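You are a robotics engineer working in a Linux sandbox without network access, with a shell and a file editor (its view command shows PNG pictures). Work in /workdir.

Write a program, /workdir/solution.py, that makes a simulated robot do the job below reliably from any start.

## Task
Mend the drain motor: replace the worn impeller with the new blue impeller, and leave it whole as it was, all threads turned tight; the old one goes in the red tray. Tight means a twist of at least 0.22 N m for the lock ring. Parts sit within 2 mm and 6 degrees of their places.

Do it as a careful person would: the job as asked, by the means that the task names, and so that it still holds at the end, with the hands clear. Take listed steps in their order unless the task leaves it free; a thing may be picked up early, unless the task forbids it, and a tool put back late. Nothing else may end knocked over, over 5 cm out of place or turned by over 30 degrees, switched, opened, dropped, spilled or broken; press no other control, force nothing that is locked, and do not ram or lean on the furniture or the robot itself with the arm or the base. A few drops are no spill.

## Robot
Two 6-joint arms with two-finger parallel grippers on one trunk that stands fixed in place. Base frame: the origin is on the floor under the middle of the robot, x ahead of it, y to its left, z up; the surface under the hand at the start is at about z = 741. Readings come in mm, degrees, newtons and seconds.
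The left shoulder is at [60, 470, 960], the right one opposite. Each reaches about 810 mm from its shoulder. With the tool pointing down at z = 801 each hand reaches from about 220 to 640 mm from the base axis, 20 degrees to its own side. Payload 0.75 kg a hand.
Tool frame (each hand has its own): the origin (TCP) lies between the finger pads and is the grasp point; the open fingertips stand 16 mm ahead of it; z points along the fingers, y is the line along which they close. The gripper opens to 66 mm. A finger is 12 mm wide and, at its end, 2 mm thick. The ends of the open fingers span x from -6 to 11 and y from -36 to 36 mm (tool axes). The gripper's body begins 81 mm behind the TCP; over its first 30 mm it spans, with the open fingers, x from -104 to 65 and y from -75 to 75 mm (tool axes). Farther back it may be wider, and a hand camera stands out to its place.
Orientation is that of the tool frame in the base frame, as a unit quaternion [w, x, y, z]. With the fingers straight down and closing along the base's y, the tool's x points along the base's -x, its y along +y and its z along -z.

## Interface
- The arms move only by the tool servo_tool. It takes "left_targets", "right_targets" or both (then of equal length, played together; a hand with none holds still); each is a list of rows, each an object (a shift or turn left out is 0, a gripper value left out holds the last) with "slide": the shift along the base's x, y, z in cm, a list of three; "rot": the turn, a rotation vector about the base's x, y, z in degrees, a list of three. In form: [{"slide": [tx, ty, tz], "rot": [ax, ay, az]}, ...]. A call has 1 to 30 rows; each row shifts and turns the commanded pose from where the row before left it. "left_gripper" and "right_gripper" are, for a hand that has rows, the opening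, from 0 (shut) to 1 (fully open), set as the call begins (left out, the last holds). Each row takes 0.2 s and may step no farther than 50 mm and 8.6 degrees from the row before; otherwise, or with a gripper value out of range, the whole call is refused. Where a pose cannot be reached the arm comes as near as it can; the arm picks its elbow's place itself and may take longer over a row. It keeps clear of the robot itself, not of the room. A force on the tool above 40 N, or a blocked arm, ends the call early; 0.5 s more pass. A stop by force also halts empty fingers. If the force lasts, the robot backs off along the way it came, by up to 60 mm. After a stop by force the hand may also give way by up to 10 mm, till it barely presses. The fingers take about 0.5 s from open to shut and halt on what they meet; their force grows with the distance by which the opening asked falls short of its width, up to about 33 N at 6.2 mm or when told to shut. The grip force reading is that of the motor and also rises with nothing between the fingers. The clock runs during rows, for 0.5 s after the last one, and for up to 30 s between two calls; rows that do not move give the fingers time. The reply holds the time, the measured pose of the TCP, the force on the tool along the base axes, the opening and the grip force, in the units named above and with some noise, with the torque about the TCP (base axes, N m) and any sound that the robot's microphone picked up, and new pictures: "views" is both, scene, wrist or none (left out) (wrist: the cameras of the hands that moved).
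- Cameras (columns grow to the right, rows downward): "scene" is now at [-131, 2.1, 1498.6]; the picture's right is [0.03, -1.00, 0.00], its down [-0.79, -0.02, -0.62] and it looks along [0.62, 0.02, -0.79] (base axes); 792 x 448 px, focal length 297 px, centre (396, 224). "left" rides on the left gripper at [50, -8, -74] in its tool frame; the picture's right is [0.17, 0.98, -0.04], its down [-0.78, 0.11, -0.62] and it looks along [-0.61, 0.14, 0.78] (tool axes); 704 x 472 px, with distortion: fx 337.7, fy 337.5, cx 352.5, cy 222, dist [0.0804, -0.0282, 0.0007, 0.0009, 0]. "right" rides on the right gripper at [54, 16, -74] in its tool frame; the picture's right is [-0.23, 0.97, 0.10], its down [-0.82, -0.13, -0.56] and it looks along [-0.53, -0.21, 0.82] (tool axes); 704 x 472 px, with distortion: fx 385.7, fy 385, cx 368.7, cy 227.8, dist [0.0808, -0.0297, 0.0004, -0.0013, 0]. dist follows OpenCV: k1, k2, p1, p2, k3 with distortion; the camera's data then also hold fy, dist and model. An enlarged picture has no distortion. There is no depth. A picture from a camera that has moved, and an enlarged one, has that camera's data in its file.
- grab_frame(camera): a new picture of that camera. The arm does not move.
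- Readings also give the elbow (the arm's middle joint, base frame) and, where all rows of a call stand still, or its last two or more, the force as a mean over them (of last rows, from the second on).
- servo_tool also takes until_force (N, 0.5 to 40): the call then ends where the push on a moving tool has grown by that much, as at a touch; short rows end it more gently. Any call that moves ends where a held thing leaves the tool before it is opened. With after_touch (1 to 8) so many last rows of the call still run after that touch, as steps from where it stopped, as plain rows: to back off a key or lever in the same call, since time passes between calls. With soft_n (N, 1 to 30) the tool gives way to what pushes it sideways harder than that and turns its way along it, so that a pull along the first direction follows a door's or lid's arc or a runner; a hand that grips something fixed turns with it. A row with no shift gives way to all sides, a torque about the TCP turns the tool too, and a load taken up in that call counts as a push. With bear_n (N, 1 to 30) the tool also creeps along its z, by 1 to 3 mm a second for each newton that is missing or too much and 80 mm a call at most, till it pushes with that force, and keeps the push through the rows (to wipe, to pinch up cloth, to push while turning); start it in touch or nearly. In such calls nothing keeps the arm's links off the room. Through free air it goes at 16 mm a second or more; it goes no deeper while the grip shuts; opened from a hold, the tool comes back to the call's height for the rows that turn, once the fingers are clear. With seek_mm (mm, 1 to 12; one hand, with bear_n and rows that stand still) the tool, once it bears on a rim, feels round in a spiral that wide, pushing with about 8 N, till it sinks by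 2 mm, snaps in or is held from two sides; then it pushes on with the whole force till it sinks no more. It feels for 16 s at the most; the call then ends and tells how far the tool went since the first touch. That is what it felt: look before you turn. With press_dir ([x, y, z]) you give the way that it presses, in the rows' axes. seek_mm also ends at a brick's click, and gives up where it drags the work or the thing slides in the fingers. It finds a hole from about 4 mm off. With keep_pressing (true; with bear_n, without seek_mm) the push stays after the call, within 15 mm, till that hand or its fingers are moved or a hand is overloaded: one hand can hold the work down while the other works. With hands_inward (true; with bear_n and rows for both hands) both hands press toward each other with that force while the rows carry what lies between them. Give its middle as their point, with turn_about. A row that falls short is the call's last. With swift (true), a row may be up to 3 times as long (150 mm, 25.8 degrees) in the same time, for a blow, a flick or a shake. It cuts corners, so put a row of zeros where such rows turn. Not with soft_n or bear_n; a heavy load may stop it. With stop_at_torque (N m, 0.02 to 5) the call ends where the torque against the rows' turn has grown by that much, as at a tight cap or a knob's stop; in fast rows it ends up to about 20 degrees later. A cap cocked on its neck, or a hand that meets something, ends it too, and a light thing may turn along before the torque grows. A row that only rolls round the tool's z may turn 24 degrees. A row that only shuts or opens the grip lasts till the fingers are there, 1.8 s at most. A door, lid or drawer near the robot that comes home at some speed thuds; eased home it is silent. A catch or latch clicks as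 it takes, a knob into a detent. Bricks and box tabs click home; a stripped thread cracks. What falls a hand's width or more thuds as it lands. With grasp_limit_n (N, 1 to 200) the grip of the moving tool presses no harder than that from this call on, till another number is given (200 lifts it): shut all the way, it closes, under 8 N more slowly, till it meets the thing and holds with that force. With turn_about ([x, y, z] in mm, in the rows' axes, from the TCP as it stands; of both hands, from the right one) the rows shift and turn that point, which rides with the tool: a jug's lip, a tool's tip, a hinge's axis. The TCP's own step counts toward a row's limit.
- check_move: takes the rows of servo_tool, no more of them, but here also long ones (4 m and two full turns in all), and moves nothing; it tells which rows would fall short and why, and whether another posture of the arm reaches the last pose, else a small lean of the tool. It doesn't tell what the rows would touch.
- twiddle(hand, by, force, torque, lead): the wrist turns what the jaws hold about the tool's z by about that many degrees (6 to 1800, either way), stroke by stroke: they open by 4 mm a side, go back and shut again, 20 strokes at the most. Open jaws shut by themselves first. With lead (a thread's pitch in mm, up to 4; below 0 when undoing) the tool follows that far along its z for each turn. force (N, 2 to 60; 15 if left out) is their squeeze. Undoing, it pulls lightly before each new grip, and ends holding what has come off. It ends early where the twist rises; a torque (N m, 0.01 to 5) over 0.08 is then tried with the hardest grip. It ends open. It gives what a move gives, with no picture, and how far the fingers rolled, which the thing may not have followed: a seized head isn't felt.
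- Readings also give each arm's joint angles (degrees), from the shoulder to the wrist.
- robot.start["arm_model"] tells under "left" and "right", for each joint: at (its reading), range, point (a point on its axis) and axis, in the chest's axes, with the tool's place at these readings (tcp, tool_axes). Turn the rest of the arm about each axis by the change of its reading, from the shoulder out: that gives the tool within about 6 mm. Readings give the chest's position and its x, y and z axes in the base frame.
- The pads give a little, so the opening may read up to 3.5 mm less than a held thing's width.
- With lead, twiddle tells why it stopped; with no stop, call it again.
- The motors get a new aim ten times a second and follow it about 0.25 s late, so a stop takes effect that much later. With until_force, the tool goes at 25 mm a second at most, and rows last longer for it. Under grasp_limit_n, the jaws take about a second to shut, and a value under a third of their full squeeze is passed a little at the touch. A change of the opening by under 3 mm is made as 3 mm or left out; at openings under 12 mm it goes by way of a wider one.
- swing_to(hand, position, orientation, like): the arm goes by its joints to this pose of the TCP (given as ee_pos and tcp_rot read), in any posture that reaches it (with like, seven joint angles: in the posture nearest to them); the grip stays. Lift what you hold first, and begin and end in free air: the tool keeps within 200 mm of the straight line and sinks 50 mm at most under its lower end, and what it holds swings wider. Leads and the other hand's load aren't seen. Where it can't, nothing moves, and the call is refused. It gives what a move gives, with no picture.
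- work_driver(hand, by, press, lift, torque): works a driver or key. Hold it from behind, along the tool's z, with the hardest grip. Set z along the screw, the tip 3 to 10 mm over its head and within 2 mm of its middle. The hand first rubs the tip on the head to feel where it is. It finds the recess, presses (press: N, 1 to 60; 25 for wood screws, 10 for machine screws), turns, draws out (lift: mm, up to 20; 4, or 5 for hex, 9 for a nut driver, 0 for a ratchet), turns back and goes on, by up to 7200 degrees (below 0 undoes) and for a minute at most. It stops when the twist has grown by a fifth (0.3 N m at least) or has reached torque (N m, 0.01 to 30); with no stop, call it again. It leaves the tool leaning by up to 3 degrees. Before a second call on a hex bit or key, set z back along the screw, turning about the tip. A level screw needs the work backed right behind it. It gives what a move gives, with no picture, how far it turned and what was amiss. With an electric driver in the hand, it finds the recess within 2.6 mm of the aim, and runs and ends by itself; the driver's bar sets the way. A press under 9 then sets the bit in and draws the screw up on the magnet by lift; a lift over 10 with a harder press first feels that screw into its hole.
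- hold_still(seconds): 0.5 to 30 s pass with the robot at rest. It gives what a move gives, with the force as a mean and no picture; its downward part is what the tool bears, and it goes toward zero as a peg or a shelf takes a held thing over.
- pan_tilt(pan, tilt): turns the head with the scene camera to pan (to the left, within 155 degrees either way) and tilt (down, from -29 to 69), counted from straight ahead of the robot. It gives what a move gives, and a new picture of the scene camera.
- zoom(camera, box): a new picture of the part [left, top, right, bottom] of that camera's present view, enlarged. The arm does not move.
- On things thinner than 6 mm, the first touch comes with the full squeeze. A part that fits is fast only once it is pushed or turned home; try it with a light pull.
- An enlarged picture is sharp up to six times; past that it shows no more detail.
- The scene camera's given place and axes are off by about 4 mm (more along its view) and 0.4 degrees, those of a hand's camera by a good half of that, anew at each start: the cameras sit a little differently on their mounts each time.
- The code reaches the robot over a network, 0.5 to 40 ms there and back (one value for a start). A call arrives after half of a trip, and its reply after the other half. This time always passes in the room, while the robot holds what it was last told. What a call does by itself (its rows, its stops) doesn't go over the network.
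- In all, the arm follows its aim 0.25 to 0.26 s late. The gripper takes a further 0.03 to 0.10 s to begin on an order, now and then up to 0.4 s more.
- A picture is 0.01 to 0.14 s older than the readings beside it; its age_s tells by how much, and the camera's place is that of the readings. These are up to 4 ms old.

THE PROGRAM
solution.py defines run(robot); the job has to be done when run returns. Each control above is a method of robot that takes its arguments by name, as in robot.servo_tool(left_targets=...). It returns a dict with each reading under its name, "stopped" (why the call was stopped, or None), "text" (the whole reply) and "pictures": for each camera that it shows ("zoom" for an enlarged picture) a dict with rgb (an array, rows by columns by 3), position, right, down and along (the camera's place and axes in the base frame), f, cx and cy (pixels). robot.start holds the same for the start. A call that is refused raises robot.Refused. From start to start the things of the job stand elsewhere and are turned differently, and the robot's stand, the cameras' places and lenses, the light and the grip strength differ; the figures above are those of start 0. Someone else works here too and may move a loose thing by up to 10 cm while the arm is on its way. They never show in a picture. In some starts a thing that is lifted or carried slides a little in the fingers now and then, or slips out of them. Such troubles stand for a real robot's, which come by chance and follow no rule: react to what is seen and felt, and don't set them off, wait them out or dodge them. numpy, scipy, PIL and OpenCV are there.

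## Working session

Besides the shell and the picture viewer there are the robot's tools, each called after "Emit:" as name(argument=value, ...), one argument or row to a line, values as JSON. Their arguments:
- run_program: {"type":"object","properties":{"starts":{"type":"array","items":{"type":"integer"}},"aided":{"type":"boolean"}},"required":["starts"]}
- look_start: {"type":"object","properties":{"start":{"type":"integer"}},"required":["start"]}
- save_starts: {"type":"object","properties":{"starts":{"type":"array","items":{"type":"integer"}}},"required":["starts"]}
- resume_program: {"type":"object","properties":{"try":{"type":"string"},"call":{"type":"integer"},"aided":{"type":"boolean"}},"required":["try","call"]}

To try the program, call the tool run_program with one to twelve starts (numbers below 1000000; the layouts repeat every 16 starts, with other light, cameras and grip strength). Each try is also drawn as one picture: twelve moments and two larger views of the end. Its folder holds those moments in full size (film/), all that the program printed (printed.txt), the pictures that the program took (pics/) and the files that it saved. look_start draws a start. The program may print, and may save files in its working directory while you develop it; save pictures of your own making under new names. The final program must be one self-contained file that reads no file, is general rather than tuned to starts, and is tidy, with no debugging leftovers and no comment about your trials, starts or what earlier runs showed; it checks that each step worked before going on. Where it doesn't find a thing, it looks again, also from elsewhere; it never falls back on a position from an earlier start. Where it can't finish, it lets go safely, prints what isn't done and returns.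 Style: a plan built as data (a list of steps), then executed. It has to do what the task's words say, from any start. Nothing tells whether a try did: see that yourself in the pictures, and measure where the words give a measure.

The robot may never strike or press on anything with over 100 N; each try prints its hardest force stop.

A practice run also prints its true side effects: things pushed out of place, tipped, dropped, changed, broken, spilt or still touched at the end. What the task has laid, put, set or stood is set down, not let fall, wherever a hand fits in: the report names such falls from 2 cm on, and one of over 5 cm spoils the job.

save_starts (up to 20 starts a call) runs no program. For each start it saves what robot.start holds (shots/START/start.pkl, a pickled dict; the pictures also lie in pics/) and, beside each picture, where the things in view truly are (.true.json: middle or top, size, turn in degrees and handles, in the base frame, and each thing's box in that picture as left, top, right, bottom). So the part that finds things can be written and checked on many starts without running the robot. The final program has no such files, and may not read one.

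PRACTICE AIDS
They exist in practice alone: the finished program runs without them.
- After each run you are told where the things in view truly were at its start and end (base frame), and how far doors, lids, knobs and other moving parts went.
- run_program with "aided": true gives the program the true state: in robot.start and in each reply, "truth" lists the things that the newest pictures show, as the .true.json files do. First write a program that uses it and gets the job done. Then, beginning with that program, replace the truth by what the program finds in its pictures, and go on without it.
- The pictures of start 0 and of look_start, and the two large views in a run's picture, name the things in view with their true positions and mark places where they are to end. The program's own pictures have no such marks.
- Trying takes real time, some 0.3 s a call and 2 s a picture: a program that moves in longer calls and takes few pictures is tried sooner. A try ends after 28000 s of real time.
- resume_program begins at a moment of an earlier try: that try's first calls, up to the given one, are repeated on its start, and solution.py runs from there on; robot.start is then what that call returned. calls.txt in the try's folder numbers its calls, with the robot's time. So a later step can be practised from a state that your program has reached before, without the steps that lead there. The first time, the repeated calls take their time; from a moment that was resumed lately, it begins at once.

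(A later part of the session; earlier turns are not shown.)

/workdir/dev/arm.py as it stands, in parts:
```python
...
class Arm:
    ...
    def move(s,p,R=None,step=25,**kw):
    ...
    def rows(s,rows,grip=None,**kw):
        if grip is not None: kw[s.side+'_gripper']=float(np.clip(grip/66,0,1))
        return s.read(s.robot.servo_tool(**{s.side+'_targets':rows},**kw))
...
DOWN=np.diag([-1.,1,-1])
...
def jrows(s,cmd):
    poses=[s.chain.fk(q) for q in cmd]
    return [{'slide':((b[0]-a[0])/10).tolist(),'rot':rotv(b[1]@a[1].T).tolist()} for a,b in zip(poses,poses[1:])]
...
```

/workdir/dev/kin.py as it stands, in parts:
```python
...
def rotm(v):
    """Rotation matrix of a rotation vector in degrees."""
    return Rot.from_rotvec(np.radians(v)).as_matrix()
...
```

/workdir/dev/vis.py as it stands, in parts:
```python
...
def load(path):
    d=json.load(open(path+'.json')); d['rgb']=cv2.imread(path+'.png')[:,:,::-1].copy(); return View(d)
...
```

```bash
cd /workdir && ls && ls dev runs && cat dev/kin.py dev/arm.py dev/vis.py
```

```text
dev
mont.py
pics
runs
shots
solution.py
sq.sh
start0
dev:
__pycache__
a1.py
a2.py
a3.py
a4.py
a5.py
a6.py
a7.py
a8.py
arm.py
ex.py
fit.py
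kin.py
vis.py

runs:
002_start0
003_start0
004_start0
004_start2
004_start4
004_start8
005_start4
006_start0
007_start0
008_start0
009_start0
010_start0
011_start0
012_start0
013_start0
import numpy as np
from scipy.spatial.transform import Rotation as Rot

def quat_matrix(q): return Rot.from_quat([q[1],q[2],q[3],q[0]]).as_matrix()
def rotm(v):
    """Rotation matrix of a rotation vector in degrees."""
    return Rot.from_rotvec(np.radians(v)).as_matrix()
def rotv(R): return np.degrees(Rot.from_matrix(R).as_rotvec())
J6=[0,1,3,4,5,6]
class Chain:
    def __init__(s,m,chest):
        s.at=np.array(m['at'])[J6]; s.lim=np.array(m['range'])[J6]
        s.pt=np.array(m['point'])[J6]+chest; s.ax=np.array(m['axis'])[J6]; s.ax/=np.linalg.norm(s.ax,axis=1)[:,None]
        s.tcp=np.array(m['tcp'])+chest; s.R=Rot.from_matrix(np.array(m['tool_axes']).T).as_matrix()
    def fk(s,q,jac=False):
        R=np.eye(3);t=np.zeros(3);A=[];P=[]
        turns=rotm(s.ax*(q-s.at)[:,None])
        for a,p,r in zip(s.ax,s.pt,turns):
            A.append(R@a);P.append(R@p+t)
            t=t+R@(p-r@p);R=R@r
        p=R@s.tcp+t
        if jac:
            A=np.array(A);P=np.array(P)
            return p,R@s.R,np.vstack([np.radians(np.cross(A,p-P)).T,A.T]),P
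        return p,R@s.R
    def ik(s,p,R,q):
        q=np.array(q,float)
        for i in range(40):
            p1,R1,J,_=s.fk(q,True)
            e=np.r_[p-p1,rotv(R@R1.T)]
            if np.abs(e).max()<1e-3: break
            d=np.linalg.solve(J.T@J+1e-4*np.eye(6),J.T@e)
            q=np.clip(q+d*min(1,15/np.abs(d).max()),s.lim[:,0],s.lim[:,1])
        return q
from kin import *
class Arm:
    def __init__(s,robot,side):
        s.robot=robot; s.side=side
        s.chain=Chain(robot.start['arm_model'][side],np.array(robot.start['chest position']))
        s.band=np.array([0.25,0.8,0.58,0.25,0.27,0.25]); s.slack=np.zeros(6)
        s.read(robot.start)
    def read(s,r):
        g=lambda k: np.array(r[f'{s.side}_{k}'],float)
        q=g('joint angles')[J6]; s.p=g('ee_pos')
        p,R,J,P=s.chain.fk(q,True)
        A=np.vstack([J[:3]/0.1,J[3:]/0.06,np.eye(6)/0.04]); b=np.r_[(s.p-p)/0.1,rotv(quat_matrix(g('tcp_rot'))@R.T)/0.06,np.zeros(6)]
        s.q=q+np.linalg.lstsq(A,b,rcond=None)[0]; s.p,s.R=s.chain.fk(s.q)
        s.force=g('force'); s.torque=g('wrist_torque'); s.width=float(g('gripper_width')); s.r=r
        return r
    def follow(s,qs,grip=None,lead=True,rest=1,**kw):
        q0=s.q; cmd=[q0+s.slack]; prev=q0
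        for q in qs:
            d=q-prev; prev=q
            cmd.append(q+(s.band*np.clip(d*len(qs)/0.06,-1,1) if lead else s.slack))
        poses=[s.chain.fk(q) for q in cmd]
        rows=[{'slide':((b[0]-a[0])/10).tolist(),'rot':rotv(b[1]@a[1].T).tolist()} for a,b in zip(poses,poses[1:])]+[{}]*rest
        if grip is not None: kw[s.side+'_gripper']=float(np.clip(grip/66,0,1))
        r=s.read(s.robot.servo_tool(**{s.side+'_targets':rows},**kw))
        s.raw=cmd[-1]-s.q
        moved=s.q-q0
        s.slack=np.where(np.abs(moved)>0.15,np.sign(moved)*s.band,np.clip(s.raw,-s.band,s.band))
        if r['stopped']: s.slack=np.zeros(6)
        return r
    def move(s,p,R=None,step=25,**kw):
        R=s.R if R is None else R
        p=np.array(p,float); w=rotv(R@s.R.T)
        n=int(max(np.linalg.norm(p-s.p)/step,np.linalg.norm(w)/6))+1
        if n>28:
            s.move((p+s.p)/2,rotm(w/2)@s.R,step,**{k:v for k,v in kw.items() if k!='views'}); return s.move(p,R,step,**kw)
        qs=[];q=s.q
        for k in range(1,n+1):
            q=s.chain.ik(s.p+(p-s.p)*k/n,rotm(w*k/n)@s.R,q); qs.append(q)
        return s.follow(qs,**kw)
    def rows(s,rows,grip=None,**kw):
        if grip is not None: kw[s.side+'_gripper']=float(np.clip(grip/66,0,1))
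        return s.read(s.robot.servo_tool(**{s.side+'_targets':rows},**kw))
    def learn(s):
        d=np.array([2,-3,2.5,2,2,2.]); out=[]
        for sg in (1,-1,1,-1):
            q0=s.q; s.follow([q0+sg*d*k/4 for k in range(1,5)],lead=False)
            out.append((np.abs(d)-np.abs(s.q-q0))/2)
        s.band=np.mean(out[1:],0); s.slack=-np.sign(d)*s.band
        return np.array(out[1:])
    def say(s,tag=''):
        r=s.r; extra=[l for l in r['text'].split('\n') if not l.startswith(('time_s','left_','right_','chest','head','left joints','right joints'))]
        print(f"{tag} t{r['time_s']} p{s.p.round(1)} rot{rotv(s.R@DOWN.T).round(1)} F{s.force} T{s.torque} w{s.width} g{r[s.side+'_gripper_force']}",*extra)
DOWN=np.diag([-1.,1,-1])
SIGN=np.array([1,1,1,-1,-1,1.]); EPS=np.array([0.3,0.4,0.6,0.6,1.0,0.5])
def settle(s,p,R,tol=0.5,tries=4,**kw):
    errs=[]
    for i in range(tries):
        q=s.chain.ik(p,R,s.q)
        cmd=[s.q+s.slack,q-SIGN*(EPS+s.band),q-SIGN*(EPS+s.band),q-SIGN*(EPS+s.band),q+SIGN*(s.band-EPS/2),q+SIGN*s.band,q+SIGN*s.band,q+SIGN*s.band,q]
        poses=[s.chain.fk(q) for q in cmd]
        rows=[{'slide':((b[0]-a[0])/10).tolist(),'rot':rotv(b[1]@a[1].T).tolist()} for a,b in zip(poses,poses[1:])]
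        s.rows(rows,**kw); s.slack=np.zeros(6)
        errs.append((s.p-p).round(1))
        if np.linalg.norm((s.p-p)[:2])<tol and abs((s.p-p)[2])<2*tol: break
    print('  settle',*errs)
Arm.settle=settle
def jrows(s,cmd):
    poses=[s.chain.fk(q) for q in cmd]
    return [{'slide':((b[0]-a[0])/10).tolist(),'rot':rotv(b[1]@a[1].T).tolist()} for a,b in zip(poses,poses[1:])]
Arm.jrows=jrows
def trim(s,p,tol=0.35,tries=8,ztol=1.0):
    errs=[]
    for i in range(tries):
        e=p-s.p; errs.append(e.round(1))
        if np.linalg.norm(e[:2])<tol and abs(e[2])<ztol: break
        J=s.chain.fk(s.q,True)[2]
        dq=np.zeros(6); lead=s.slack.copy()
        if abs(e[2])>=ztol:
            dq=np.linalg.solve(J,[0,0,e[2],0,0,0])
            lead[1]=np.sign(dq[1])*s.band[1]*(1 if lead[1]*dq[1]>0 else 0.6)
        w=np.linalg.solve(J[:2,3:5],e[:2]); dq[3:5]+=w*0.8
        for j in (3,4):
            if abs(dq[j])>0.05:
                want=np.sign(dq[j])*s.band[j]; lead[j]+=0.7*(want-lead[j])
        q0=s.q; s.rows(s.jrows([q0+s.slack,q0+dq+lead])+[{}])
        moved=s.q-q0
        s.slack=np.where(np.abs(moved)>0.08,np.sign(moved)*s.band,np.clip(dq+lead-moved,-s.band,s.band))
    print('  trim',*errs)
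Arm.trim=trim
import numpy as np, cv2, json
from scipy.ndimage import map_coordinates
from kin import *
class View:
    def __init__(s,pic):
        s.rgb=np.asarray(pic['rgb']); s.pos=np.array(pic['position'],float)
        s.R=Rot.from_matrix(np.array([pic['right'],pic['down'],pic['along']]).T).as_matrix()
        s.f=np.array([pic['f'],pic.get('fy',pic['f'])]); s.c=np.array([pic['cx'],pic['cy']],float)
        s.dist=np.array(pic.get('dist',np.zeros(5)),float)
        s.img=cv2.GaussianBlur(s.rgb.astype(np.float32),(0,0),0.8)
    def project(s,P):
        X=(np.asarray(P,float)-s.pos)@s.R
        x,y=X[...,0]/X[...,2],X[...,1]/X[...,2]
        k1,k2,p1,p2,k3=s.dist; r=np.minimum(x*x+y*y,2.0); g=1+r*(k1+r*(k2+r*k3))
        return np.stack([x*g+2*p1*x*y+p2*(r+2*x*x),y*g+p1*(r+2*y*y)+2*p2*x*y],-1)*s.f+s.c
    def ray(s,uv):
        K=np.array([[s.f[0],0,s.c[0]],[0,s.f[1],s.c[1]],[0,0,1]])
        n=cv2.undistortPoints(np.array(uv,float).reshape(-1,1,2),K,s.dist).reshape(-1,2)
        d=np.c_[n,np.ones(len(n))]@s.R.T
        return (d/np.linalg.norm(d,axis=1)[:,None]).reshape(np.shape(uv)[:-1]+(3,))
    def on_level(s,uv,z):
        d=s.ray(uv); return s.pos+d*((z-s.pos[2])/d[...,2])[...,None]
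def load(path):
    d=json.load(open(path+'.json')); d['rgb']=cv2.imread(path+'.png')[:,:,::-1].copy(); return View(d)
def crop(path,box,sc,out,grid=10):
    im=cv2.imread(path)[box[1]:box[3],box[0]:box[2]]
    im=(255*(im/255.)**0.7).astype(np.uint8)
    im=cv2.resize(im,None,fx=sc,fy=sc,interpolation=cv2.INTER_CUBIC)
    cv2.imwrite(out,im)
```

```bash
cd /workdir && cat dev/fit.py dev/ex.py dev/a6.py dev/a4.py; cat solution.py; cat sq.sh mont.py
```

```text
from vis import *
def circle(r,h,n=48):
    a=np.arange(n)*2*np.pi/n
    return np.c_[r*np.cos(a),r*np.sin(a),np.full(n,h)],np.c_[-np.sin(a),np.cos(a),np.zeros(n)]
def outline(V,n):
    V=np.array(V,float);W=np.roll(V,-1,0);t=(np.arange(n)+1)/(n+1)
    P=(V[:,None]+(W-V)[:,None]*t[None,:,None]).reshape(-1,3)
    T=np.repeat((W-V)/np.linalg.norm(W-V,axis=1)[:,None],n,0)
    return P,T
def gon(r,h,ph,n=4):
    a=np.radians(ph+30*np.arange(12)); return outline(np.c_[r*np.cos(a),r*np.sin(a),np.full(12,h)],n)
def hidden(P,eye,cyls):
    out=np.zeros(len(P),bool); d=eye-P
    for r,h0,h1 in cyls:
        t0=np.maximum((h0-P[:,2])/d[:,2],0);t1=(h1-P[:,2])/d[:,2]
        t=np.clip(-(P[:,:2]*d[:,:2]).sum(1)/(d[:,:2]**2).sum(1),t0,np.maximum(t0,t1))
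        out|=(t1>0.002)&(np.linalg.norm(P[:,:2]+t[:,None]*d[:,:2],axis=1)<r)
    return out
def search(v,P,T,pol,rng):
    uv=v.project(P); t=v.project(P+0.1*T)-uv; t/=np.linalg.norm(t,axis=1)[:,None]+1e-12
    n=np.c_[-t[:,1],t[:,0]]
    o=np.arange(-rng-1,rng+1.01,0.5)
    S=uv[:,None]+o[None,:,None]*n[:,None]
    I=cv2.remap(v.img,S[...,0].astype(np.float32),S[...,1].astype(np.float32),cv2.INTER_LINEAR,borderMode=cv2.BORDER_REPLICATE)
    G=I[:,2:]-I[:,:-2]; g=np.linalg.norm(G,axis=2)/1.73
    g=np.where(G.sum(2)*pol[:,None]<0,0,g); o=o[1:-1]
    k=np.clip((g*np.exp(-0.5*(o/(rng*0.8))**2)).argmax(1),1,len(o)-2); i=np.arange(len(k))
    a,b,c=g[i,k-1],g[i,k],g[i,k+1]
    off=o[k]+0.5*np.clip(0.5*(a-c)/np.minimum(a-2*b+c,-1e-6),-1,1)
    h,w=v.img.shape[:2]
    ok=(b>2.5)&(b>=a)&(b>=c)&(uv[:,0]>2)&(uv[:,1]>2)&(uv[:,0]<w-3)&(uv[:,1]<h-3)
    return uv+off[:,None]*n,n,ok
def fit(views,model,x,sig,rngs=(10,6,4,3,2,2),x0=None):
    x=np.array(x,float); x0=x.copy() if x0 is None else x0; sig=np.array(sig,float)
    for rng in rngs:
        M=[]
        for k,v in enumerate(views):
            P,T,pol,vis=model(x,k); e,n,ok=search(v,P,T,pol,rng); M.append((e,n,ok&vis))
        def res(x): return np.concatenate([((v.project(model(x,k)[0])-e)*n).sum(1)[ok] for k,(v,(e,n,ok)) in enumerate(zip(views,M))])
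        r0=res(x); J=np.array([(res(x+d*1e-3)-r0)*1e3 for d in np.diag(sig)]).T
        d=np.zeros(len(x))
        for it in range(6):
            r=r0+J@d; w=1/(1+(r/(0.2*rng))**2)**(1 if it<2 else 2)/0.5**2
            H=J.T@(J*w[:,None])+np.eye(len(x))
            d=np.linalg.solve(H,-J.T@(w*r0)-(x-x0)/sig)
        x=x+d*sig
    r=r0+J@d
    return x,r,M,np.sqrt(np.diag(np.linalg.inv(H)))*sig
def draw(v,P,vis,M=None,box=None,sc=3):
    uv=v.project(P)[vis]
    if box is None:
        h,w=v.rgb.shape[:2]
        lo=np.clip(uv.min(0)-15,0,[w-30,h-30]).astype(int);hi=np.clip(uv.max(0)+15,lo+20,[w,h]).astype(int); box=[*lo,*hi]
    im=cv2.resize(v.rgb[box[1]:box[3],box[0]:box[2],::-1],None,fx=sc,fy=sc,interpolation=cv2.INTER_CUBIC)
    for p in uv: cv2.circle(im,tuple(int(a) for a in ((p-box[:2]+0.5)*sc)),1,(0,0,255),-1)
    if M is not None:
        for p in M[0][M[2]]: cv2.circle(im,tuple(int(a) for a in ((p-box[:2]+0.5)*sc)),1,(0,255,0),-1)
    return im
def sheet(ims,cols,out='pics/m.png'):
    w=max(i.shape[1] for i in ims);h=max(i.shape[0] for i in ims)
    W=np.zeros((h*((len(ims)+cols-1)//cols),w*cols,3),np.uint8)
    for k,i in enumerate(ims): W[k//cols*h:k//cols*h+i.shape[0],k%cols*w:k%cols*w+i.shape[1]]=i
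    cv2.imwrite(out,W)
from arm import *
from fit import *
np.set_printoptions(precision=2,suppress=True,linewidth=200)
D=np.array([9.65,12.37,17.52,29.2,78.15,0,3.6,62.7])
def body(D,eye):
    G,GT=gon(D[3],D[4],D[5]); near=((eye-G)[:,0]*GT[:,1]-(eye-G)[:,1]*GT[:,0])>0
    G2=G.copy(); G2[:,2]=D[7]
    parts=[(circle(D[0],106),1,1),(circle(D[1],106),-1,1),(circle(D[2],79),-1,1),((G,GT),1,~near),((G2,GT),1,near),(outline([[60,45,D[6]],[-60,45,D[6]],[-60,-45,D[6]],[60,-45,D[6]]],20),0,1)]
    return np.vstack([p[0][0] for p in parts]),np.vstack([p[0][1] for p in parts]),np.concatenate([np.full(len(p[0][0]),p[1]) for p in parts]),np.concatenate([np.full(len(p[0][0]),p[2]) for p in parts])>0
def motorfit(v,c0,yaw,s):
    def mk(x,k):
        R=rotm(x[3:6])@rotm([0,0,yaw]); c=c0+x[:3]
        eye=(v.pos-c)@R/s
        P,T,pol,vis=body(D,eye); P=P-[0,0,79]
        vis&=~hidden(P,eye,[(12,0,27),(27.5,-17,-2)])
        return c+s*P@R.T,T@R.T,pol,vis
    best=None
    for dx in (-3,0,3):
      for dy in (-3,0,3):
        x,r,M,sd=fit([v],mk,[dx,dy,0,0,0,0],[5,5,5,3,3,3],(8,6,4,3,2,2))
        sc=(abs(r)<0.7).sum()
        if best is None or sc>best[0]: best=(sc,x)
    x=best[1];print('fit',best)
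    return c0+x[:3],rotm(x[3:6])@rotm([0,0,yaw])
def look(A,off):
    r=A.read(A.robot.grab_frame(camera=A.side)) if False else A.robot.grab_frame(camera=A.side)
    v=View(r['pictures'][A.side]); v.pos=v.pos-A.R@off; return v
def szoom(robot,p,half=66):
    v=View(robot.start['pictures']['scene']) if 'scene' in robot.start['pictures'] else load('/workdir/start0/pics/000_scene')
    u=v.project(p); h=half*448/792
    return robot.zoom(camera='scene',box=[int(u[0]-half),int(u[1]-h),int(u[0]+half),int(u[1]+h)])
def tr(r,*names):
    for t in r['truth']:
        if t['name'] in names: print('   truth',t['name'],t['centre'],t['yaw'],t['tilt'])
OFF=np.array([0.47,1.83,-2.75])
import sys,pickle; sys.path.insert(0,'dev')
from a4 import *
def line(a,b,n):
    a=np.array(a,float);b=np.array(b,float)
    return a+(b-a)*np.linspace(0,1,n)[:,None],np.tile((b-a)/np.linalg.norm(b-a),(n,1))
def fingers(D,w):
    h=w/2
    E=[line([D[0],h+D[1],-20],[D[2],h+D[3],13],14),line([0.5,h+D[10],D[4]],[7,h+D[10],D[5]],10),line([D[6],h+D[7],13],[D[8],h+D[9],-12],14)]
    P=np.vstack([e[0] for e in E]);T=np.vstack([e[1] for e in E])
    return np.vstack([P,P*[1,-1,1]]),np.vstack([T,T*[1,-1,1]]),np.r_[-np.ones(len(P)),np.ones(len(P))]
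D=np.array([-6.5,0,-1.8,0,15.5,15.5,10,2,18,10.,0])
def coarse(vs):
    g=np.arange(-6,6.1,0.75); G=np.stack(np.meshgrid(g,g,g),-1).reshape(-1,3); sc=0
    for v,w in vs:
        P,T,pol=fingers(D,w)
        uv=v.project(P); t=v.project(P+.1*T)-uv; t/=np.linalg.norm(t,axis=1)[:,None]; n=np.c_[-t[:,1],t[:,0]]*pol[:,None]
        U=v.project(P[None]+G[:,None]); L=np.log(v.img.mean(2)+10)
        f=lambda U: cv2.remap(L,U[...,0].astype(np.float32),U[...,1].astype(np.float32),cv2.INTER_LINEAR)
        sc=sc+np.clip(f(U+2.5*n)-f(U-2.5*n),-.5,.5).mean(1)
    return G[sc.argmax()]
S=[]
for s in (0,2,4,8):
    S.append([(toolview(r,'left'),r['left_gripper_width']) for r in pickle.load(open(f'runs/004_start{s}/log.pkl','rb'))[0][:5]])
for s in range(16):
    r=pickle.load(open(f'shots/{s}/start.pkl','rb'))
    for side in ('left','right'): S.append([(toolview(r,side),66)])
V=[(v,w,i) for i,vs in enumerate(S) for v,w in vs]
def mk(x,D,w=66):
    P,T,pol=fingers(D,w); return P+x[:3],T,pol,np.ones(len(P),bool)
X=[coarse(vs) for vs in S]
n=len(D)
x,r,M,sd=fit([v[0] for v in V],lambda x,k:mk(x[n+3*V[k][2]:],x[:n],V[k][1]),np.r_[D,np.ravel(X)],[3]*n+[1.8]*3*len(S),(6,4,3,2,2))
D=x[:n];X=x[n:].reshape(-1,3);print(D,sd[:n],(abs(r)<.5).mean(),len(r)); print(X.T[:,:4].T,X.std(0))
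ims=[]
for v,w,i in V[:20]:
    x,res,M,sd=fit([v],lambda x,k:mk(x,D,w),X[i],[2]*3,(4,3,2,2)); print(i,w,x,(abs(res)<.5).sum(),len(res))
    if i==1 and w>30 or i==3 and w<30: P,_,_,vis=mk(x,D,w); ims.append(draw(v,P,vis,M[0],sc=1.2))
sheet(ims,3)
import sys,pickle; sys.path.insert(0,'dev')
from fit import *
np.set_printoptions(precision=2,suppress=True,linewidth=200)
def toolview(r,side):
    v=View(r['pictures'][side]); R=quat_matrix(r[side+'_tcp_rot']); p=np.array(r[side+'_ee_pos'])
    v.pos=(v.pos-p)@R; v.R=R.T@v.R; return v
if __name__=='__main__':
  ims=[]
  xs=np.arange(-25,25,0.125); zs=np.arange(-40,25,0.125)
  X,Z=np.meshgrid(xs,zs)
  acc={1:[], -1:[]}
  for s in range(16):
    r=pickle.load(open(f'shots/{s}/start.pkl','rb'))
    for side in ('left','right'):
        v=toolview(r,side)
        if side=='left' or s<4: print(s,side,v.pos,v.R[:,2],v.f,v.rgb.shape,v.project([0,0,16]),v.project([0,0,100]))
        for sg in (1,-1):
            uv=v.project(np.stack([X,np.full_like(X,33*sg),Z],-1)).astype(np.float32)
            acc[sg].append(cv2.remap(v.rgb,uv[...,0],uv[...,1],cv2.INTER_LINEAR))
  for sg in (1,-1):
    for im in (acc[sg][0],np.median(acc[sg],0)):
        im=(255*(im/255.)**0.6).astype(np.uint8)[:,:,::-1].copy()
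        for x in range(-20,25,5):
            for z in range(-40,25,5): cv2.circle(im,(int((x+25)*8),int((z+40)*8)),2 if x==0 or z==0 else 1,(0,0,255),-1)
        ims.append(im)
  sheet(ims,4)
import sys,pickle,time; sys.path.insert(0,'/workdir/dev')
from ex import *
def run(robot):
    L=Arm(robot,'left');R=Arm(robot,'right'); s=0.963
    b=L.band=np.array([0.22,0.7,0.5,0.25,0.25,0.22])
    c0=np.array([390,101,827.2]); log=[]
    R.move([330,-280,1000],DOWN)
    L.move(c0+[0,0,40],rotm([0,0,-5])@DOWN)
    p0,R0=L.p.copy(),L.R.copy(); Z=rotm([0,0,L.q[0]]); cur=[np.zeros(3)]; q0=L.q.copy()
    def go(ps,tag,rest=1):
        ps=[cur[0]]+[np.array(p,float) for p in ps]; cur[0]=ps[-1]
        L.rows([{'slide':list(Z.T@(b-a)/10)} for a,b in zip(ps,ps[1:])]+[{}]*rest)
        log.append((tag,cur[0],Z@(L.p-p0),L.q-q0,Z@L.force))
    d=np.array([8,6,10.])
    for i in range(5):
        go([d*k/3 for k in (1,2,3)],'up'); go([d*k/3 for k in (2,1,0,-1,-2,-3)],'dn')
    d=np.array([3.5,2,-0.]); e=np.array([0,0,3.])
    for i in range(6):
        sg=(-1)**i
        go([(d*np.cos(k*np.pi/2)+e*np.sin(k*np.pi/2))*a*sg for k,a in enumerate(np.linspace(2.2,0.3,28))]+[d*0],'spiral')
    for i in range(6): go([[0,0,1],[0,0,0]],'1mm')
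    for k in list(range(1,13))+list(range(11,-13,-1)): go([[0.5*k,0,0]],'rad',0)
    pickle.dump(log,open('log.pkl','wb'))
#!/usr/bin/env python3
import sys,re
t=sys.stdin.read().replace('np.int64','').replace('array','').replace('np.float64','')
t=re.sub(r' +',' ',t); t=re.sub(r'\.0?([\], ])',r'\1',t); t=t.replace('[ ','[').replace(' ]',']').replace(', ',' ')
t=re.sub(r'\n truth (drain |pump |lock )?',' | ',t)
print(t)
import sys
from PIL import Image, ImageDraw
# usage: mont.py out cols scale files...
out,cols,sc=sys.argv[1],int(sys.argv[2]),float(sys.argv[3])
fs=sys.argv[4:]
ims=[Image.open(f).convert('RGB') for f in fs]
ims=[i.resize((int(i.width*sc),int(i.height*sc)),Image.LANCZOS) for i in ims]
w=max(i.width for i in ims);h=max(i.height for i in ims)
rows=(len(ims)+cols-1)//cols
W=Image.new('RGB',(w*cols,h*rows))
for k,i in enumerate(ims):
    ImageDraw.Draw(i).text((2,2),'/'.join(fs[k].split('/')[-3:]).replace('/pics','')[-34:],fill=(255,255,0))
    W.paste(i,((k%cols)*w,(k//cols)*h))
W.save(out)
```

View /workdir/start0/pics/000_scene.png

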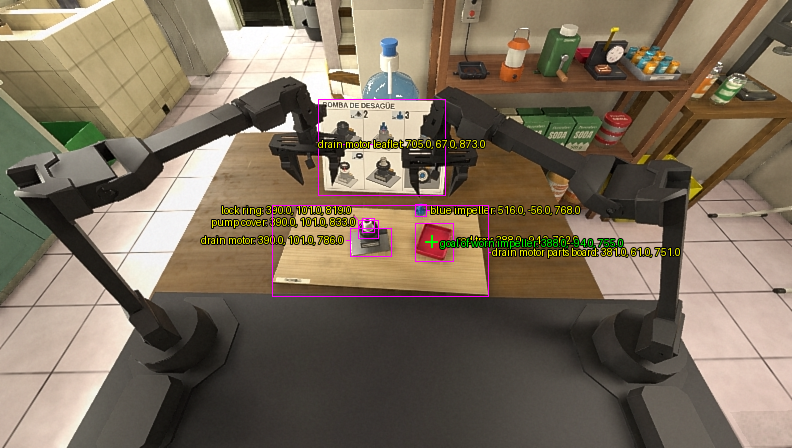

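```bash
cd /workdir && ls runs/008_start0 runs/008_start0/pics runs/009_start0/pics runs/010_start0/pics | head -120; cat runs/008_start0/calls.txt | cut -c1-200 | head -80
```

```text
runs/008_start0:
calls.txt
film
film.png
pics
printed.txt
solution.py

runs/008_start0/pics:
000_left.json
000_left.png
000_right.json
000_right.png
000_scene.json
000_scene.png
005_left.json
005_left.png
007_left.json
007_left.png
010_left.json
010_left.png
012_left.json
012_left.png
015_left.json
015_left.png
017_left.json
017_left.png
042_left.json
042_left.png
043_left.json
043_left.png
045_left.json
045_left.png
046_left.json
046_left.png
052_left.json
052_left.png
075_left.json
075_left.png
077_left.json
077_left.png
078_left.json
078_left.png
084_left.json
084_left.png
107_left.json
107_left.png
108_left.json
108_left.png
109_left.json
109_left.png
115_left.json
115_left.png
132_left.json
132_left.png
133_left.json
133_left.png
134_left.json
134_left.png
139_left.json
139_left.png

runs/009_start0/pics:
135_left.json
135_left.png
138_left.json
138_left.png
143_left.json
143_left.png
146_left.json
146_left.png
147_zoom.json
147_zoom.png
151_left.json
151_left.png
159_left.json
159_left.png
161_left.json
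161_left.png
164_zoom.json
164_zoom.png
167_left.json
167_left.png
170_left.json
170_left.png
171_zoom.json
171_zoom.png
175_left.json
175_left.png
181_left.json
181_left.png
183_left.json
183_left.png
185_left.json
185_left.png
187_left.json
187_left.png

runs/010_start0/pics:
185_left.json
185_left.png
211_left.json
211_left.png
229_left.json
229_left.png
264_left.json
264_left.png
278_left.json
278_left.png
292_left.json
292_left.png
327_left.json
327_left.png
341_left.json
341_left.png
376_left.json
376_left.png
405_left.json
405_left.png
427_left.json
1 2.6 s servo_tool
2 4.9 s servo_tool
3 9.8 s servo_tool
4 9.9 s grab_frame
5 12.8 s servo_tool
6 12.8 s grab_frame
7 15.9 s servo_tool
8 15.9 s grab_frame
9 18.8 s servo_tool
10 18.9 s grab_frame
11 22.0 s servo_tool
12 22.0 s grab_frame
13 25.1 s servo_tool
14 25.1 s grab_frame
15 26.4 s servo_tool
16 27.4 s servo_tool
17 28.3 s servo_tool
18 29.2 s servo_tool
19 30.2 s servo_tool
20 31.1 s servo_tool
21 32.0 s servo_tool
22 33.0 s servo_tool
23 33.9 s servo_tool
24 35.4 s servo_tool
25 36.4 s servo_tool
26 37.3 s servo_tool
27 38.2 s servo_tool
28 39.2 s servo_tool
29 40.1 s servo_tool
30 41.0 s servo_tool
31 42.0 s servo_tool
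32 42.9 s servo_tool
33 44.8 s servo_tool
34 46.5 s servo_tool
35 49.0 s servo_tool
36 51.6 s servo_tool
37 54.1 s servo_tool
38 56.6 s servo_tool
39 58.8 s servo_tool
40 60.0 s servo_tool
41 63.5 s servo_tool
42 63.5 s grab_frame
43 64.8 s servo_tool
44 65.8 s servo_tool
45 66.7 s servo_tool
46 67.6 s servo_tool
47 68.6 s servo_tool
48 69.5 s servo_tool
49 70.4 s servo_tool
50 71.4 s servo_tool
51 72.3 s servo_tool
52 73.8 s servo_tool
53 74.8 s servo_tool
54 75.7 s servo_tool
55 76.6 s servo_tool
56 77.8 s servo_tool
57 78.7 s servo_tool
58 79.6 s servo_tool
59 80.6 s servo_tool
60 81.5 s servo_tool
61 82.8 s servo_tool
62 85.5 s servo_tool
63 88.0 s servo_tool
64 90.6 s servo_tool
65 92.7 s servo_tool
66 93.9 s servo_tool
67 97.4 s servo_tool
68 97.4 s grab_frame
69 98.7 s servo_tool
70 99.7 s servo_tool
71 100.6 s servo_tool
72 101.5 s servo_tool
73 102.5 s servo_tool
74 103.4 s servo_tool
75 104.3 s servo_tool
76 105.3 s servo_tool
77 106.2 s servo_tool
78 107.5 s servo_tool
79 108.5 s servo_tool
80 109.4 s servo_tool
```

```bash
cd /workdir && python3 mont.py pics/m.png 3 0.66 runs/008_start0/pics/005_left.png runs/008_start0/pics/017_left.png runs/009_start0/pics/143_left.png runs/009_start0/pics/146_left.png runs/009_start0/pics/151_left.png runs/009_start0/pics/159_left.png runs/009_start0/pics/161_left.png runs/009_start0/pics/167_left.png runs/009_start0/pics/175_left.png; cat runs/008_start0/solution.py; cat runs/009_start0/solution.py
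```

```text
import sys,pickle; sys.path.insert(0,'/workdir/dev')
from ex import *
def run(robot):
    L=Arm(robot,'left');R=Arm(robot,'right'); s=0.963
    L.band=np.array([0.22,0.7,0.5,0.25,0.25,0.22])
    c0=np.array([390,101,827.2]); yaw=-80; log=[]
    R.move([330,-280,1000],DOWN)
    L.move(c0+[0,0,60],rotm([0,0,-5])@DOWN)
    for a in (115,55,-5,-65,-125,-185):
        L.move(c0+[0,0,28],rotm([0,0,a])@DOWN); v=look(L,OFF); c,M=motorfit(v,c0,yaw,s); print(L.q)
    for k in range(4):
        G=M@rotm([0,0,75-180])@DOWN
        L.move(c+M[:,2]*20,G,step=8); L.trim(c+M[:,2]*20)
        L.move(c+M[:,2]*2,G,step=6); L.trim(c+M[:,2]*2)
        L.rows([{}]*3,grip=0); L.say('grip')
        if k==0:
            L.rows([{}]*6,bear_n=12,keep_pressing=True); L.say('press')
            r=L.rows([{'rot':list(-L.R[:,2]*3)}]*10,bear_n=12,views='wrist'); L.say('turn'); tr(r,'drain motor','lock ring','pump cover')
        for a in (90,90,90) if k==0 else (100,100,100):
            r=L.rows([{'rot':list(-L.R[:,2]*a/10)}]*10,bear_n=3,views='wrist'); L.say('turn'); tr(r,'drain motor','lock ring','pump cover')
        L.rows([{}]*3,grip=66); L.say('open'); L.slack[:]=0
        T={t['name']:t for t in r['truth']}
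        L.move(L.p+[0,0,25]);
        L.rows([{'rot':list(L.R[:,2]*20)}]*15)
        c,M=motorfit(look(L,OFF),np.r_[T['drain motor']['centre'][:2],827.2],T['drain motor']['yaw'],s)
        c[2]=T['lock ring']['centre'][2]+8.2
        M=M@rotm([0,0,(T['lock ring']['yaw']-T['drain motor']['yaw']+15)%30-15])
import sys,pickle; sys.path.insert(0,'/workdir/dev')
from ex import *
def run(robot):
    if 'arm_model' not in robot.start: robot.start['arm_model']=pickle.load(open('/workdir/shots/0/start.pkl','rb'))['arm_model']; print('no model')
    L=Arm(robot,'left'); s=0.963
    L.band=np.array([0.22,0.7,0.5,0.25,0.25,0.22])
    names=('drain motor','lock ring','pump cover','worn impeller')
    def see(tag): L.say(tag); tr(robot.grab_frame(camera='left'),*names)
    G=rotm([-0.3,-1.9,0])@rotm([0,0,-5])@DOWN; up=-G[:,2]
    o=np.array([396-1.7,98-2.9,827.2])-up*76
    L.move(L.p+[0,0,45],step=8); see('lift')
    L.move([340,230,872],G); L.move([340,230,775],G); L.move([340,230,766],G,step=3); see('set')
    L.rows([{}]*3,grip=66); L.move([340,230,810],G); see('left'); szoom(robot,[380,150,790])
    L.move([340,230,890],G); L.move(o+up*135,G); L.move(o+up*125,G); see('cover')
    L.move(o+up*98,G,step=8); L.trim(o+up*98,0.6,4); L.rows([{}]*3,grip=0); see('grip')
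    L.move(L.p+up*40,G,step=8); see('lift')
    L.move([430,230,890],G); szoom(robot,[420,160,830]); L.move([430,230,795],G); L.move([430,230,786],G,step=3); see('set')
    L.rows([{}]*3,grip=50); L.move([430,230,880],G); see('left'); szoom(robot,[400,160,790])
    L.move(o+up*125,G); L.move(o+up*110,G); see('imp')
    L.move(o+up*88,G,step=8,grip=30); L.trim(o+up*88,0.6,4); see('at'); L.rows([{}]*3,grip=0); see('grip')
    L.move(L.p+up*8,G,step=4); see('lift')
    L.move(L.p+up*8,G,step=4); see('lift')
```

View /workdir/pics/m.png

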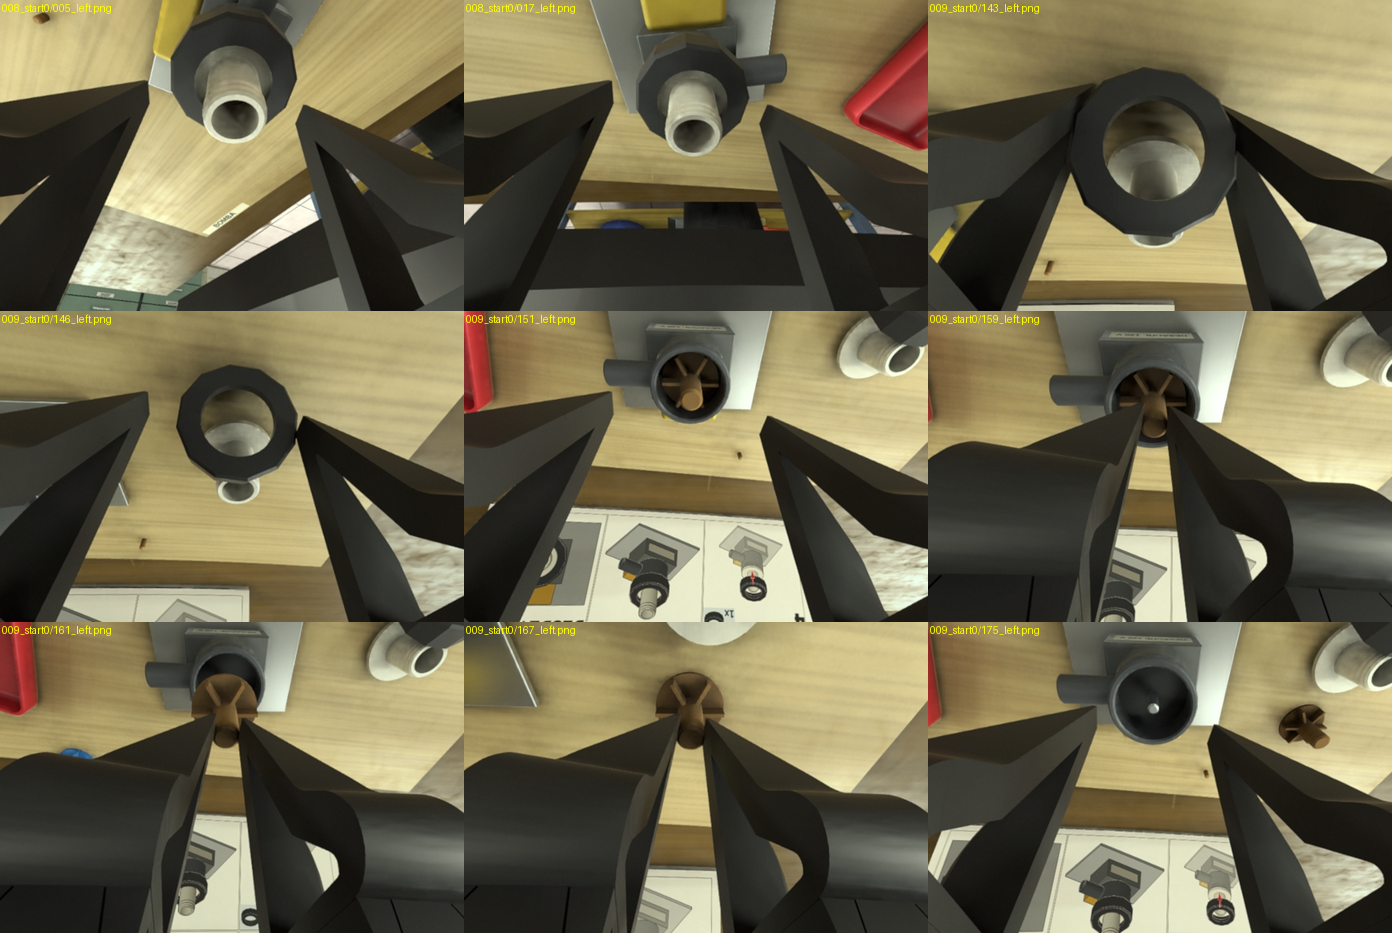

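```bash
cd /workdir && cat runs/010_start0/solution.py; tail -c 1500 runs/008_start0/printed.txt; python3 - <<'E'
import pickle,numpy as np
r=pickle.load(open('shots/0/start.pkl','rb'))
print(r['arm_model']['left'])
E
cat > solution.py <<'E'
import sys,pickle,time; sys.path.insert(0,'/workdir/dev')
from ex import *
def run(robot):
    L=Arm(robot,'left');R=Arm(robot,'right')
    L.band=np.array([0.22,0.7,0.5,0.25,0.25,0.22])
    c0=np.array([390,101,827.2])
    R.move([330,-280,1000],DOWN)
    L.move(c0+[0,0,60],rotm([0,0,-5])@DOWN)
    cur=[L.q+L.slack]; base=L.q.copy()
    def go(qs):
        L.rows(L.jrows([cur[0]]+qs)); cur[0]=qs[-1]
    kick=np.array([0,0,0,0,0,3.])
    go([base+kick,base])
    for K in (1,0):
      for j,st in ((3,0.08),(4,0.08),(0,0.05),(1,0.15),(2,0.15)):
        out=[]; q0=L.q.copy(); oth=0
        for k in list(range(1,11))+list(range(9,-11,-1))+[0]:
            q=base.copy(); q[j]+=st*k; qa=L.q
            go([q+K*kick,q]); out.append(L.q[j]-q0[j]); d=np.abs(L.q-qa); d[j]=0; oth=np.maximum(oth,d)
        print('kick',K,'j',j,'step',st,' '.join('%d'%round(100*a) for a in out),'others',oth)
E
```

```text
import sys,pickle; sys.path.insert(0,'/workdir/dev')
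from ex import *
def run(robot):
    L=Arm(robot,'left'); s=0.963
    L.band=np.array([0.22,0.7,0.5,0.25,0.25,0.22])
    G=rotm([-0.3,-1.9,0])@rotm([0,0,-5])@DOWN; up=-G[:,2]
    seat=np.array([393.4,95.8,848.2])
    def creep(p,tol=0.3):
        for i in range(25):
            e=(p-L.p); e=(e-up*(e@up))[:2]
            if np.linalg.norm(e)<tol: break
            J=L.chain.fk(L.q,True)[2]; dq=np.zeros(6); dq[3:5]=np.clip(np.linalg.solve(J[:2,3:5],e),-1,1); dq=np.sign(dq)*np.minimum(np.abs(dq),0.08+0.4*np.abs(dq))
            L.rows(L.jrows([L.q+L.slack,L.q+L.slack+dq])); L.slack=np.clip(L.slack+dq,-L.band,L.band)
        return i
    for off in ([0,0],[1,0],[0,1],[-1,0],[0,-1],[2,0],[0,2],[-2,0],[0,-2],[3,0],[0,3],[-3,0],[0,-3]):
        p=seat+[*off,0]
        L.move(p+up*36,G,step=8); L.move(p+up*24,G,step=4); n=creep(p+up*24)
        out=[]
        for h in (21,18,15,12,8,4,0):
            L.move(p+up*h,G,step=2); d=L.p-seat; out.append(f"{(d-up*(d@up))[:2].round(1)} {d@up:.1f} F{L.force[2]:.0f}")
            if L.force[2]>9: break
        r=robot.grab_frame(camera='left'); print(off,n,' | '.join(out)); tr(r,'worn impeller','drain motor')
        L.move(L.p+up*25,G,step=8)
   truth lock ring [396.0, 98.0, 824.0] 97.0 0
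open t126.2 p[396.1  94.1 833.8] rot[  1.9  -2.3 111.6] F[-0.9  0.9  0.7] T[-0.05 -0.03 -0.04] w65.8 g0.1
fit (np.int64(58), array([ 2.62, -2.96, -0.71, -0.75, -0.56, -1.4 ]))
  trim [ 2.1 -3.3  3.5] [ 2.4 -1.9  2.8] [-0.4 -0.1 -1. ] [ 0.1  0.1 -1. ] [-0.6  1.2 -1.3] [-0.6 -0.2 -0.2] [-0.1 -0.3 -0.2]
  trim [-1.2  1.8 -0.9] [ 0.1  0.6 -0.8] [-0.2 -1.  -0.9] [-1.3  0.2 -0.8] [-0.4  0.2 -0.8] [-0.   0.2 -0.8]
grip t145.3 p[398.6  95.3 834.9] rot[ -0.4   0.7 171. ] F[-0.7  1.9  2.2] T[-0.04 -0.14 -0.01] w54.1 g32.8
turn t147.8 p[395.4  98.1 835. ] rot[  1.    1.5 -89.7] F[-9.6 11.6  5.6] T[ 0.03 -0.18 -0.14] w54.1 g33.2
   truth drain motor [396.0, 98.0, 786.0] -86.0 0
   truth pump cover [396.0, 98.0, 833.0] -84.0 0
   truth lock ring [396.0, 98.0, 824.0] -164.0 0
turn t150.4 p[391.9  93.  836.5] rot[ 4.1  0.1 10.3] F[-9.   7.1  3.5] T[-0.08 -0.04 -0.08] w54.1 g33.2
   truth drain motor [396.0, 98.0, 786.0] -86.0 0
   truth pump cover [396.0, 98.0, 833.0] -84.0 0
   truth lock ring [396.0, 98.0, 826.0] -64.0 5
turn t152.9 p[395.4  90.1 837. ] rot[  3.9  -5.5 110. ] F[-5.6  4.6  5.2] T[-0.19 -0.09 -0.12] w54.1 g33.6
   truth drain motor [396.0, 98.0, 786.0] -86.0 0
   truth pump cover [395.0, 98.0, 833.0] -83.0 0
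   truth lock ring [395.0, 97.0, 827.0] 36.0 7
open t155.1 p[395.3  90.3 837. ] rot[  4.   -5.5 110.2] F[-1.8  1.4 -0.1] T[-0.08  0.02 -0.03] w66.0 g0.0
fit (np.int64(54), array([-1.53, -3.9 ,  1.72,  0.08, -0.36, -1.77]))
{'at': [41.51, 11.12, 0.01, 80.53, 0.12, 89.71, 41.21], 'range': [[-175.0, 175.0], [-104.0, 70.0], [0.0, 0.0], [2.0, 178.0], [-175.0, 175.0], [-105.0, 126.0], [-175.0, 175.0]], 'point': [[60.0, 470.0, -48.1], [60.0, 470.0, 0.0], [60.0, 470.0, 0.0], [147.1, 392.9, 282.9], [296.8, 260.4, 277.1], [371.6, 194.2, 274.2], [369.6, 195.7, 169.5]], 'axis': [[0.0, 0.0, -1.0], [0.6628, 0.7488, 0.0], [0.0, 0.0, 0.0], [0.6628, 0.7488, 0.0], [-0.7485, 0.6625, 0.0288], [0.6627, 0.7489, -0.0021], [0.0191, -0.0141, 0.9997]], 'slides': [False, False, False, False, False, False, False], 'tcp': [367.9, 197.0, 74.6], 'tool_axes': [[-0.9998, 0.0042, 0.0184], [0.0045, 0.9999, 0.0141], [-0.0183, 0.0141, -0.9997]]}
```

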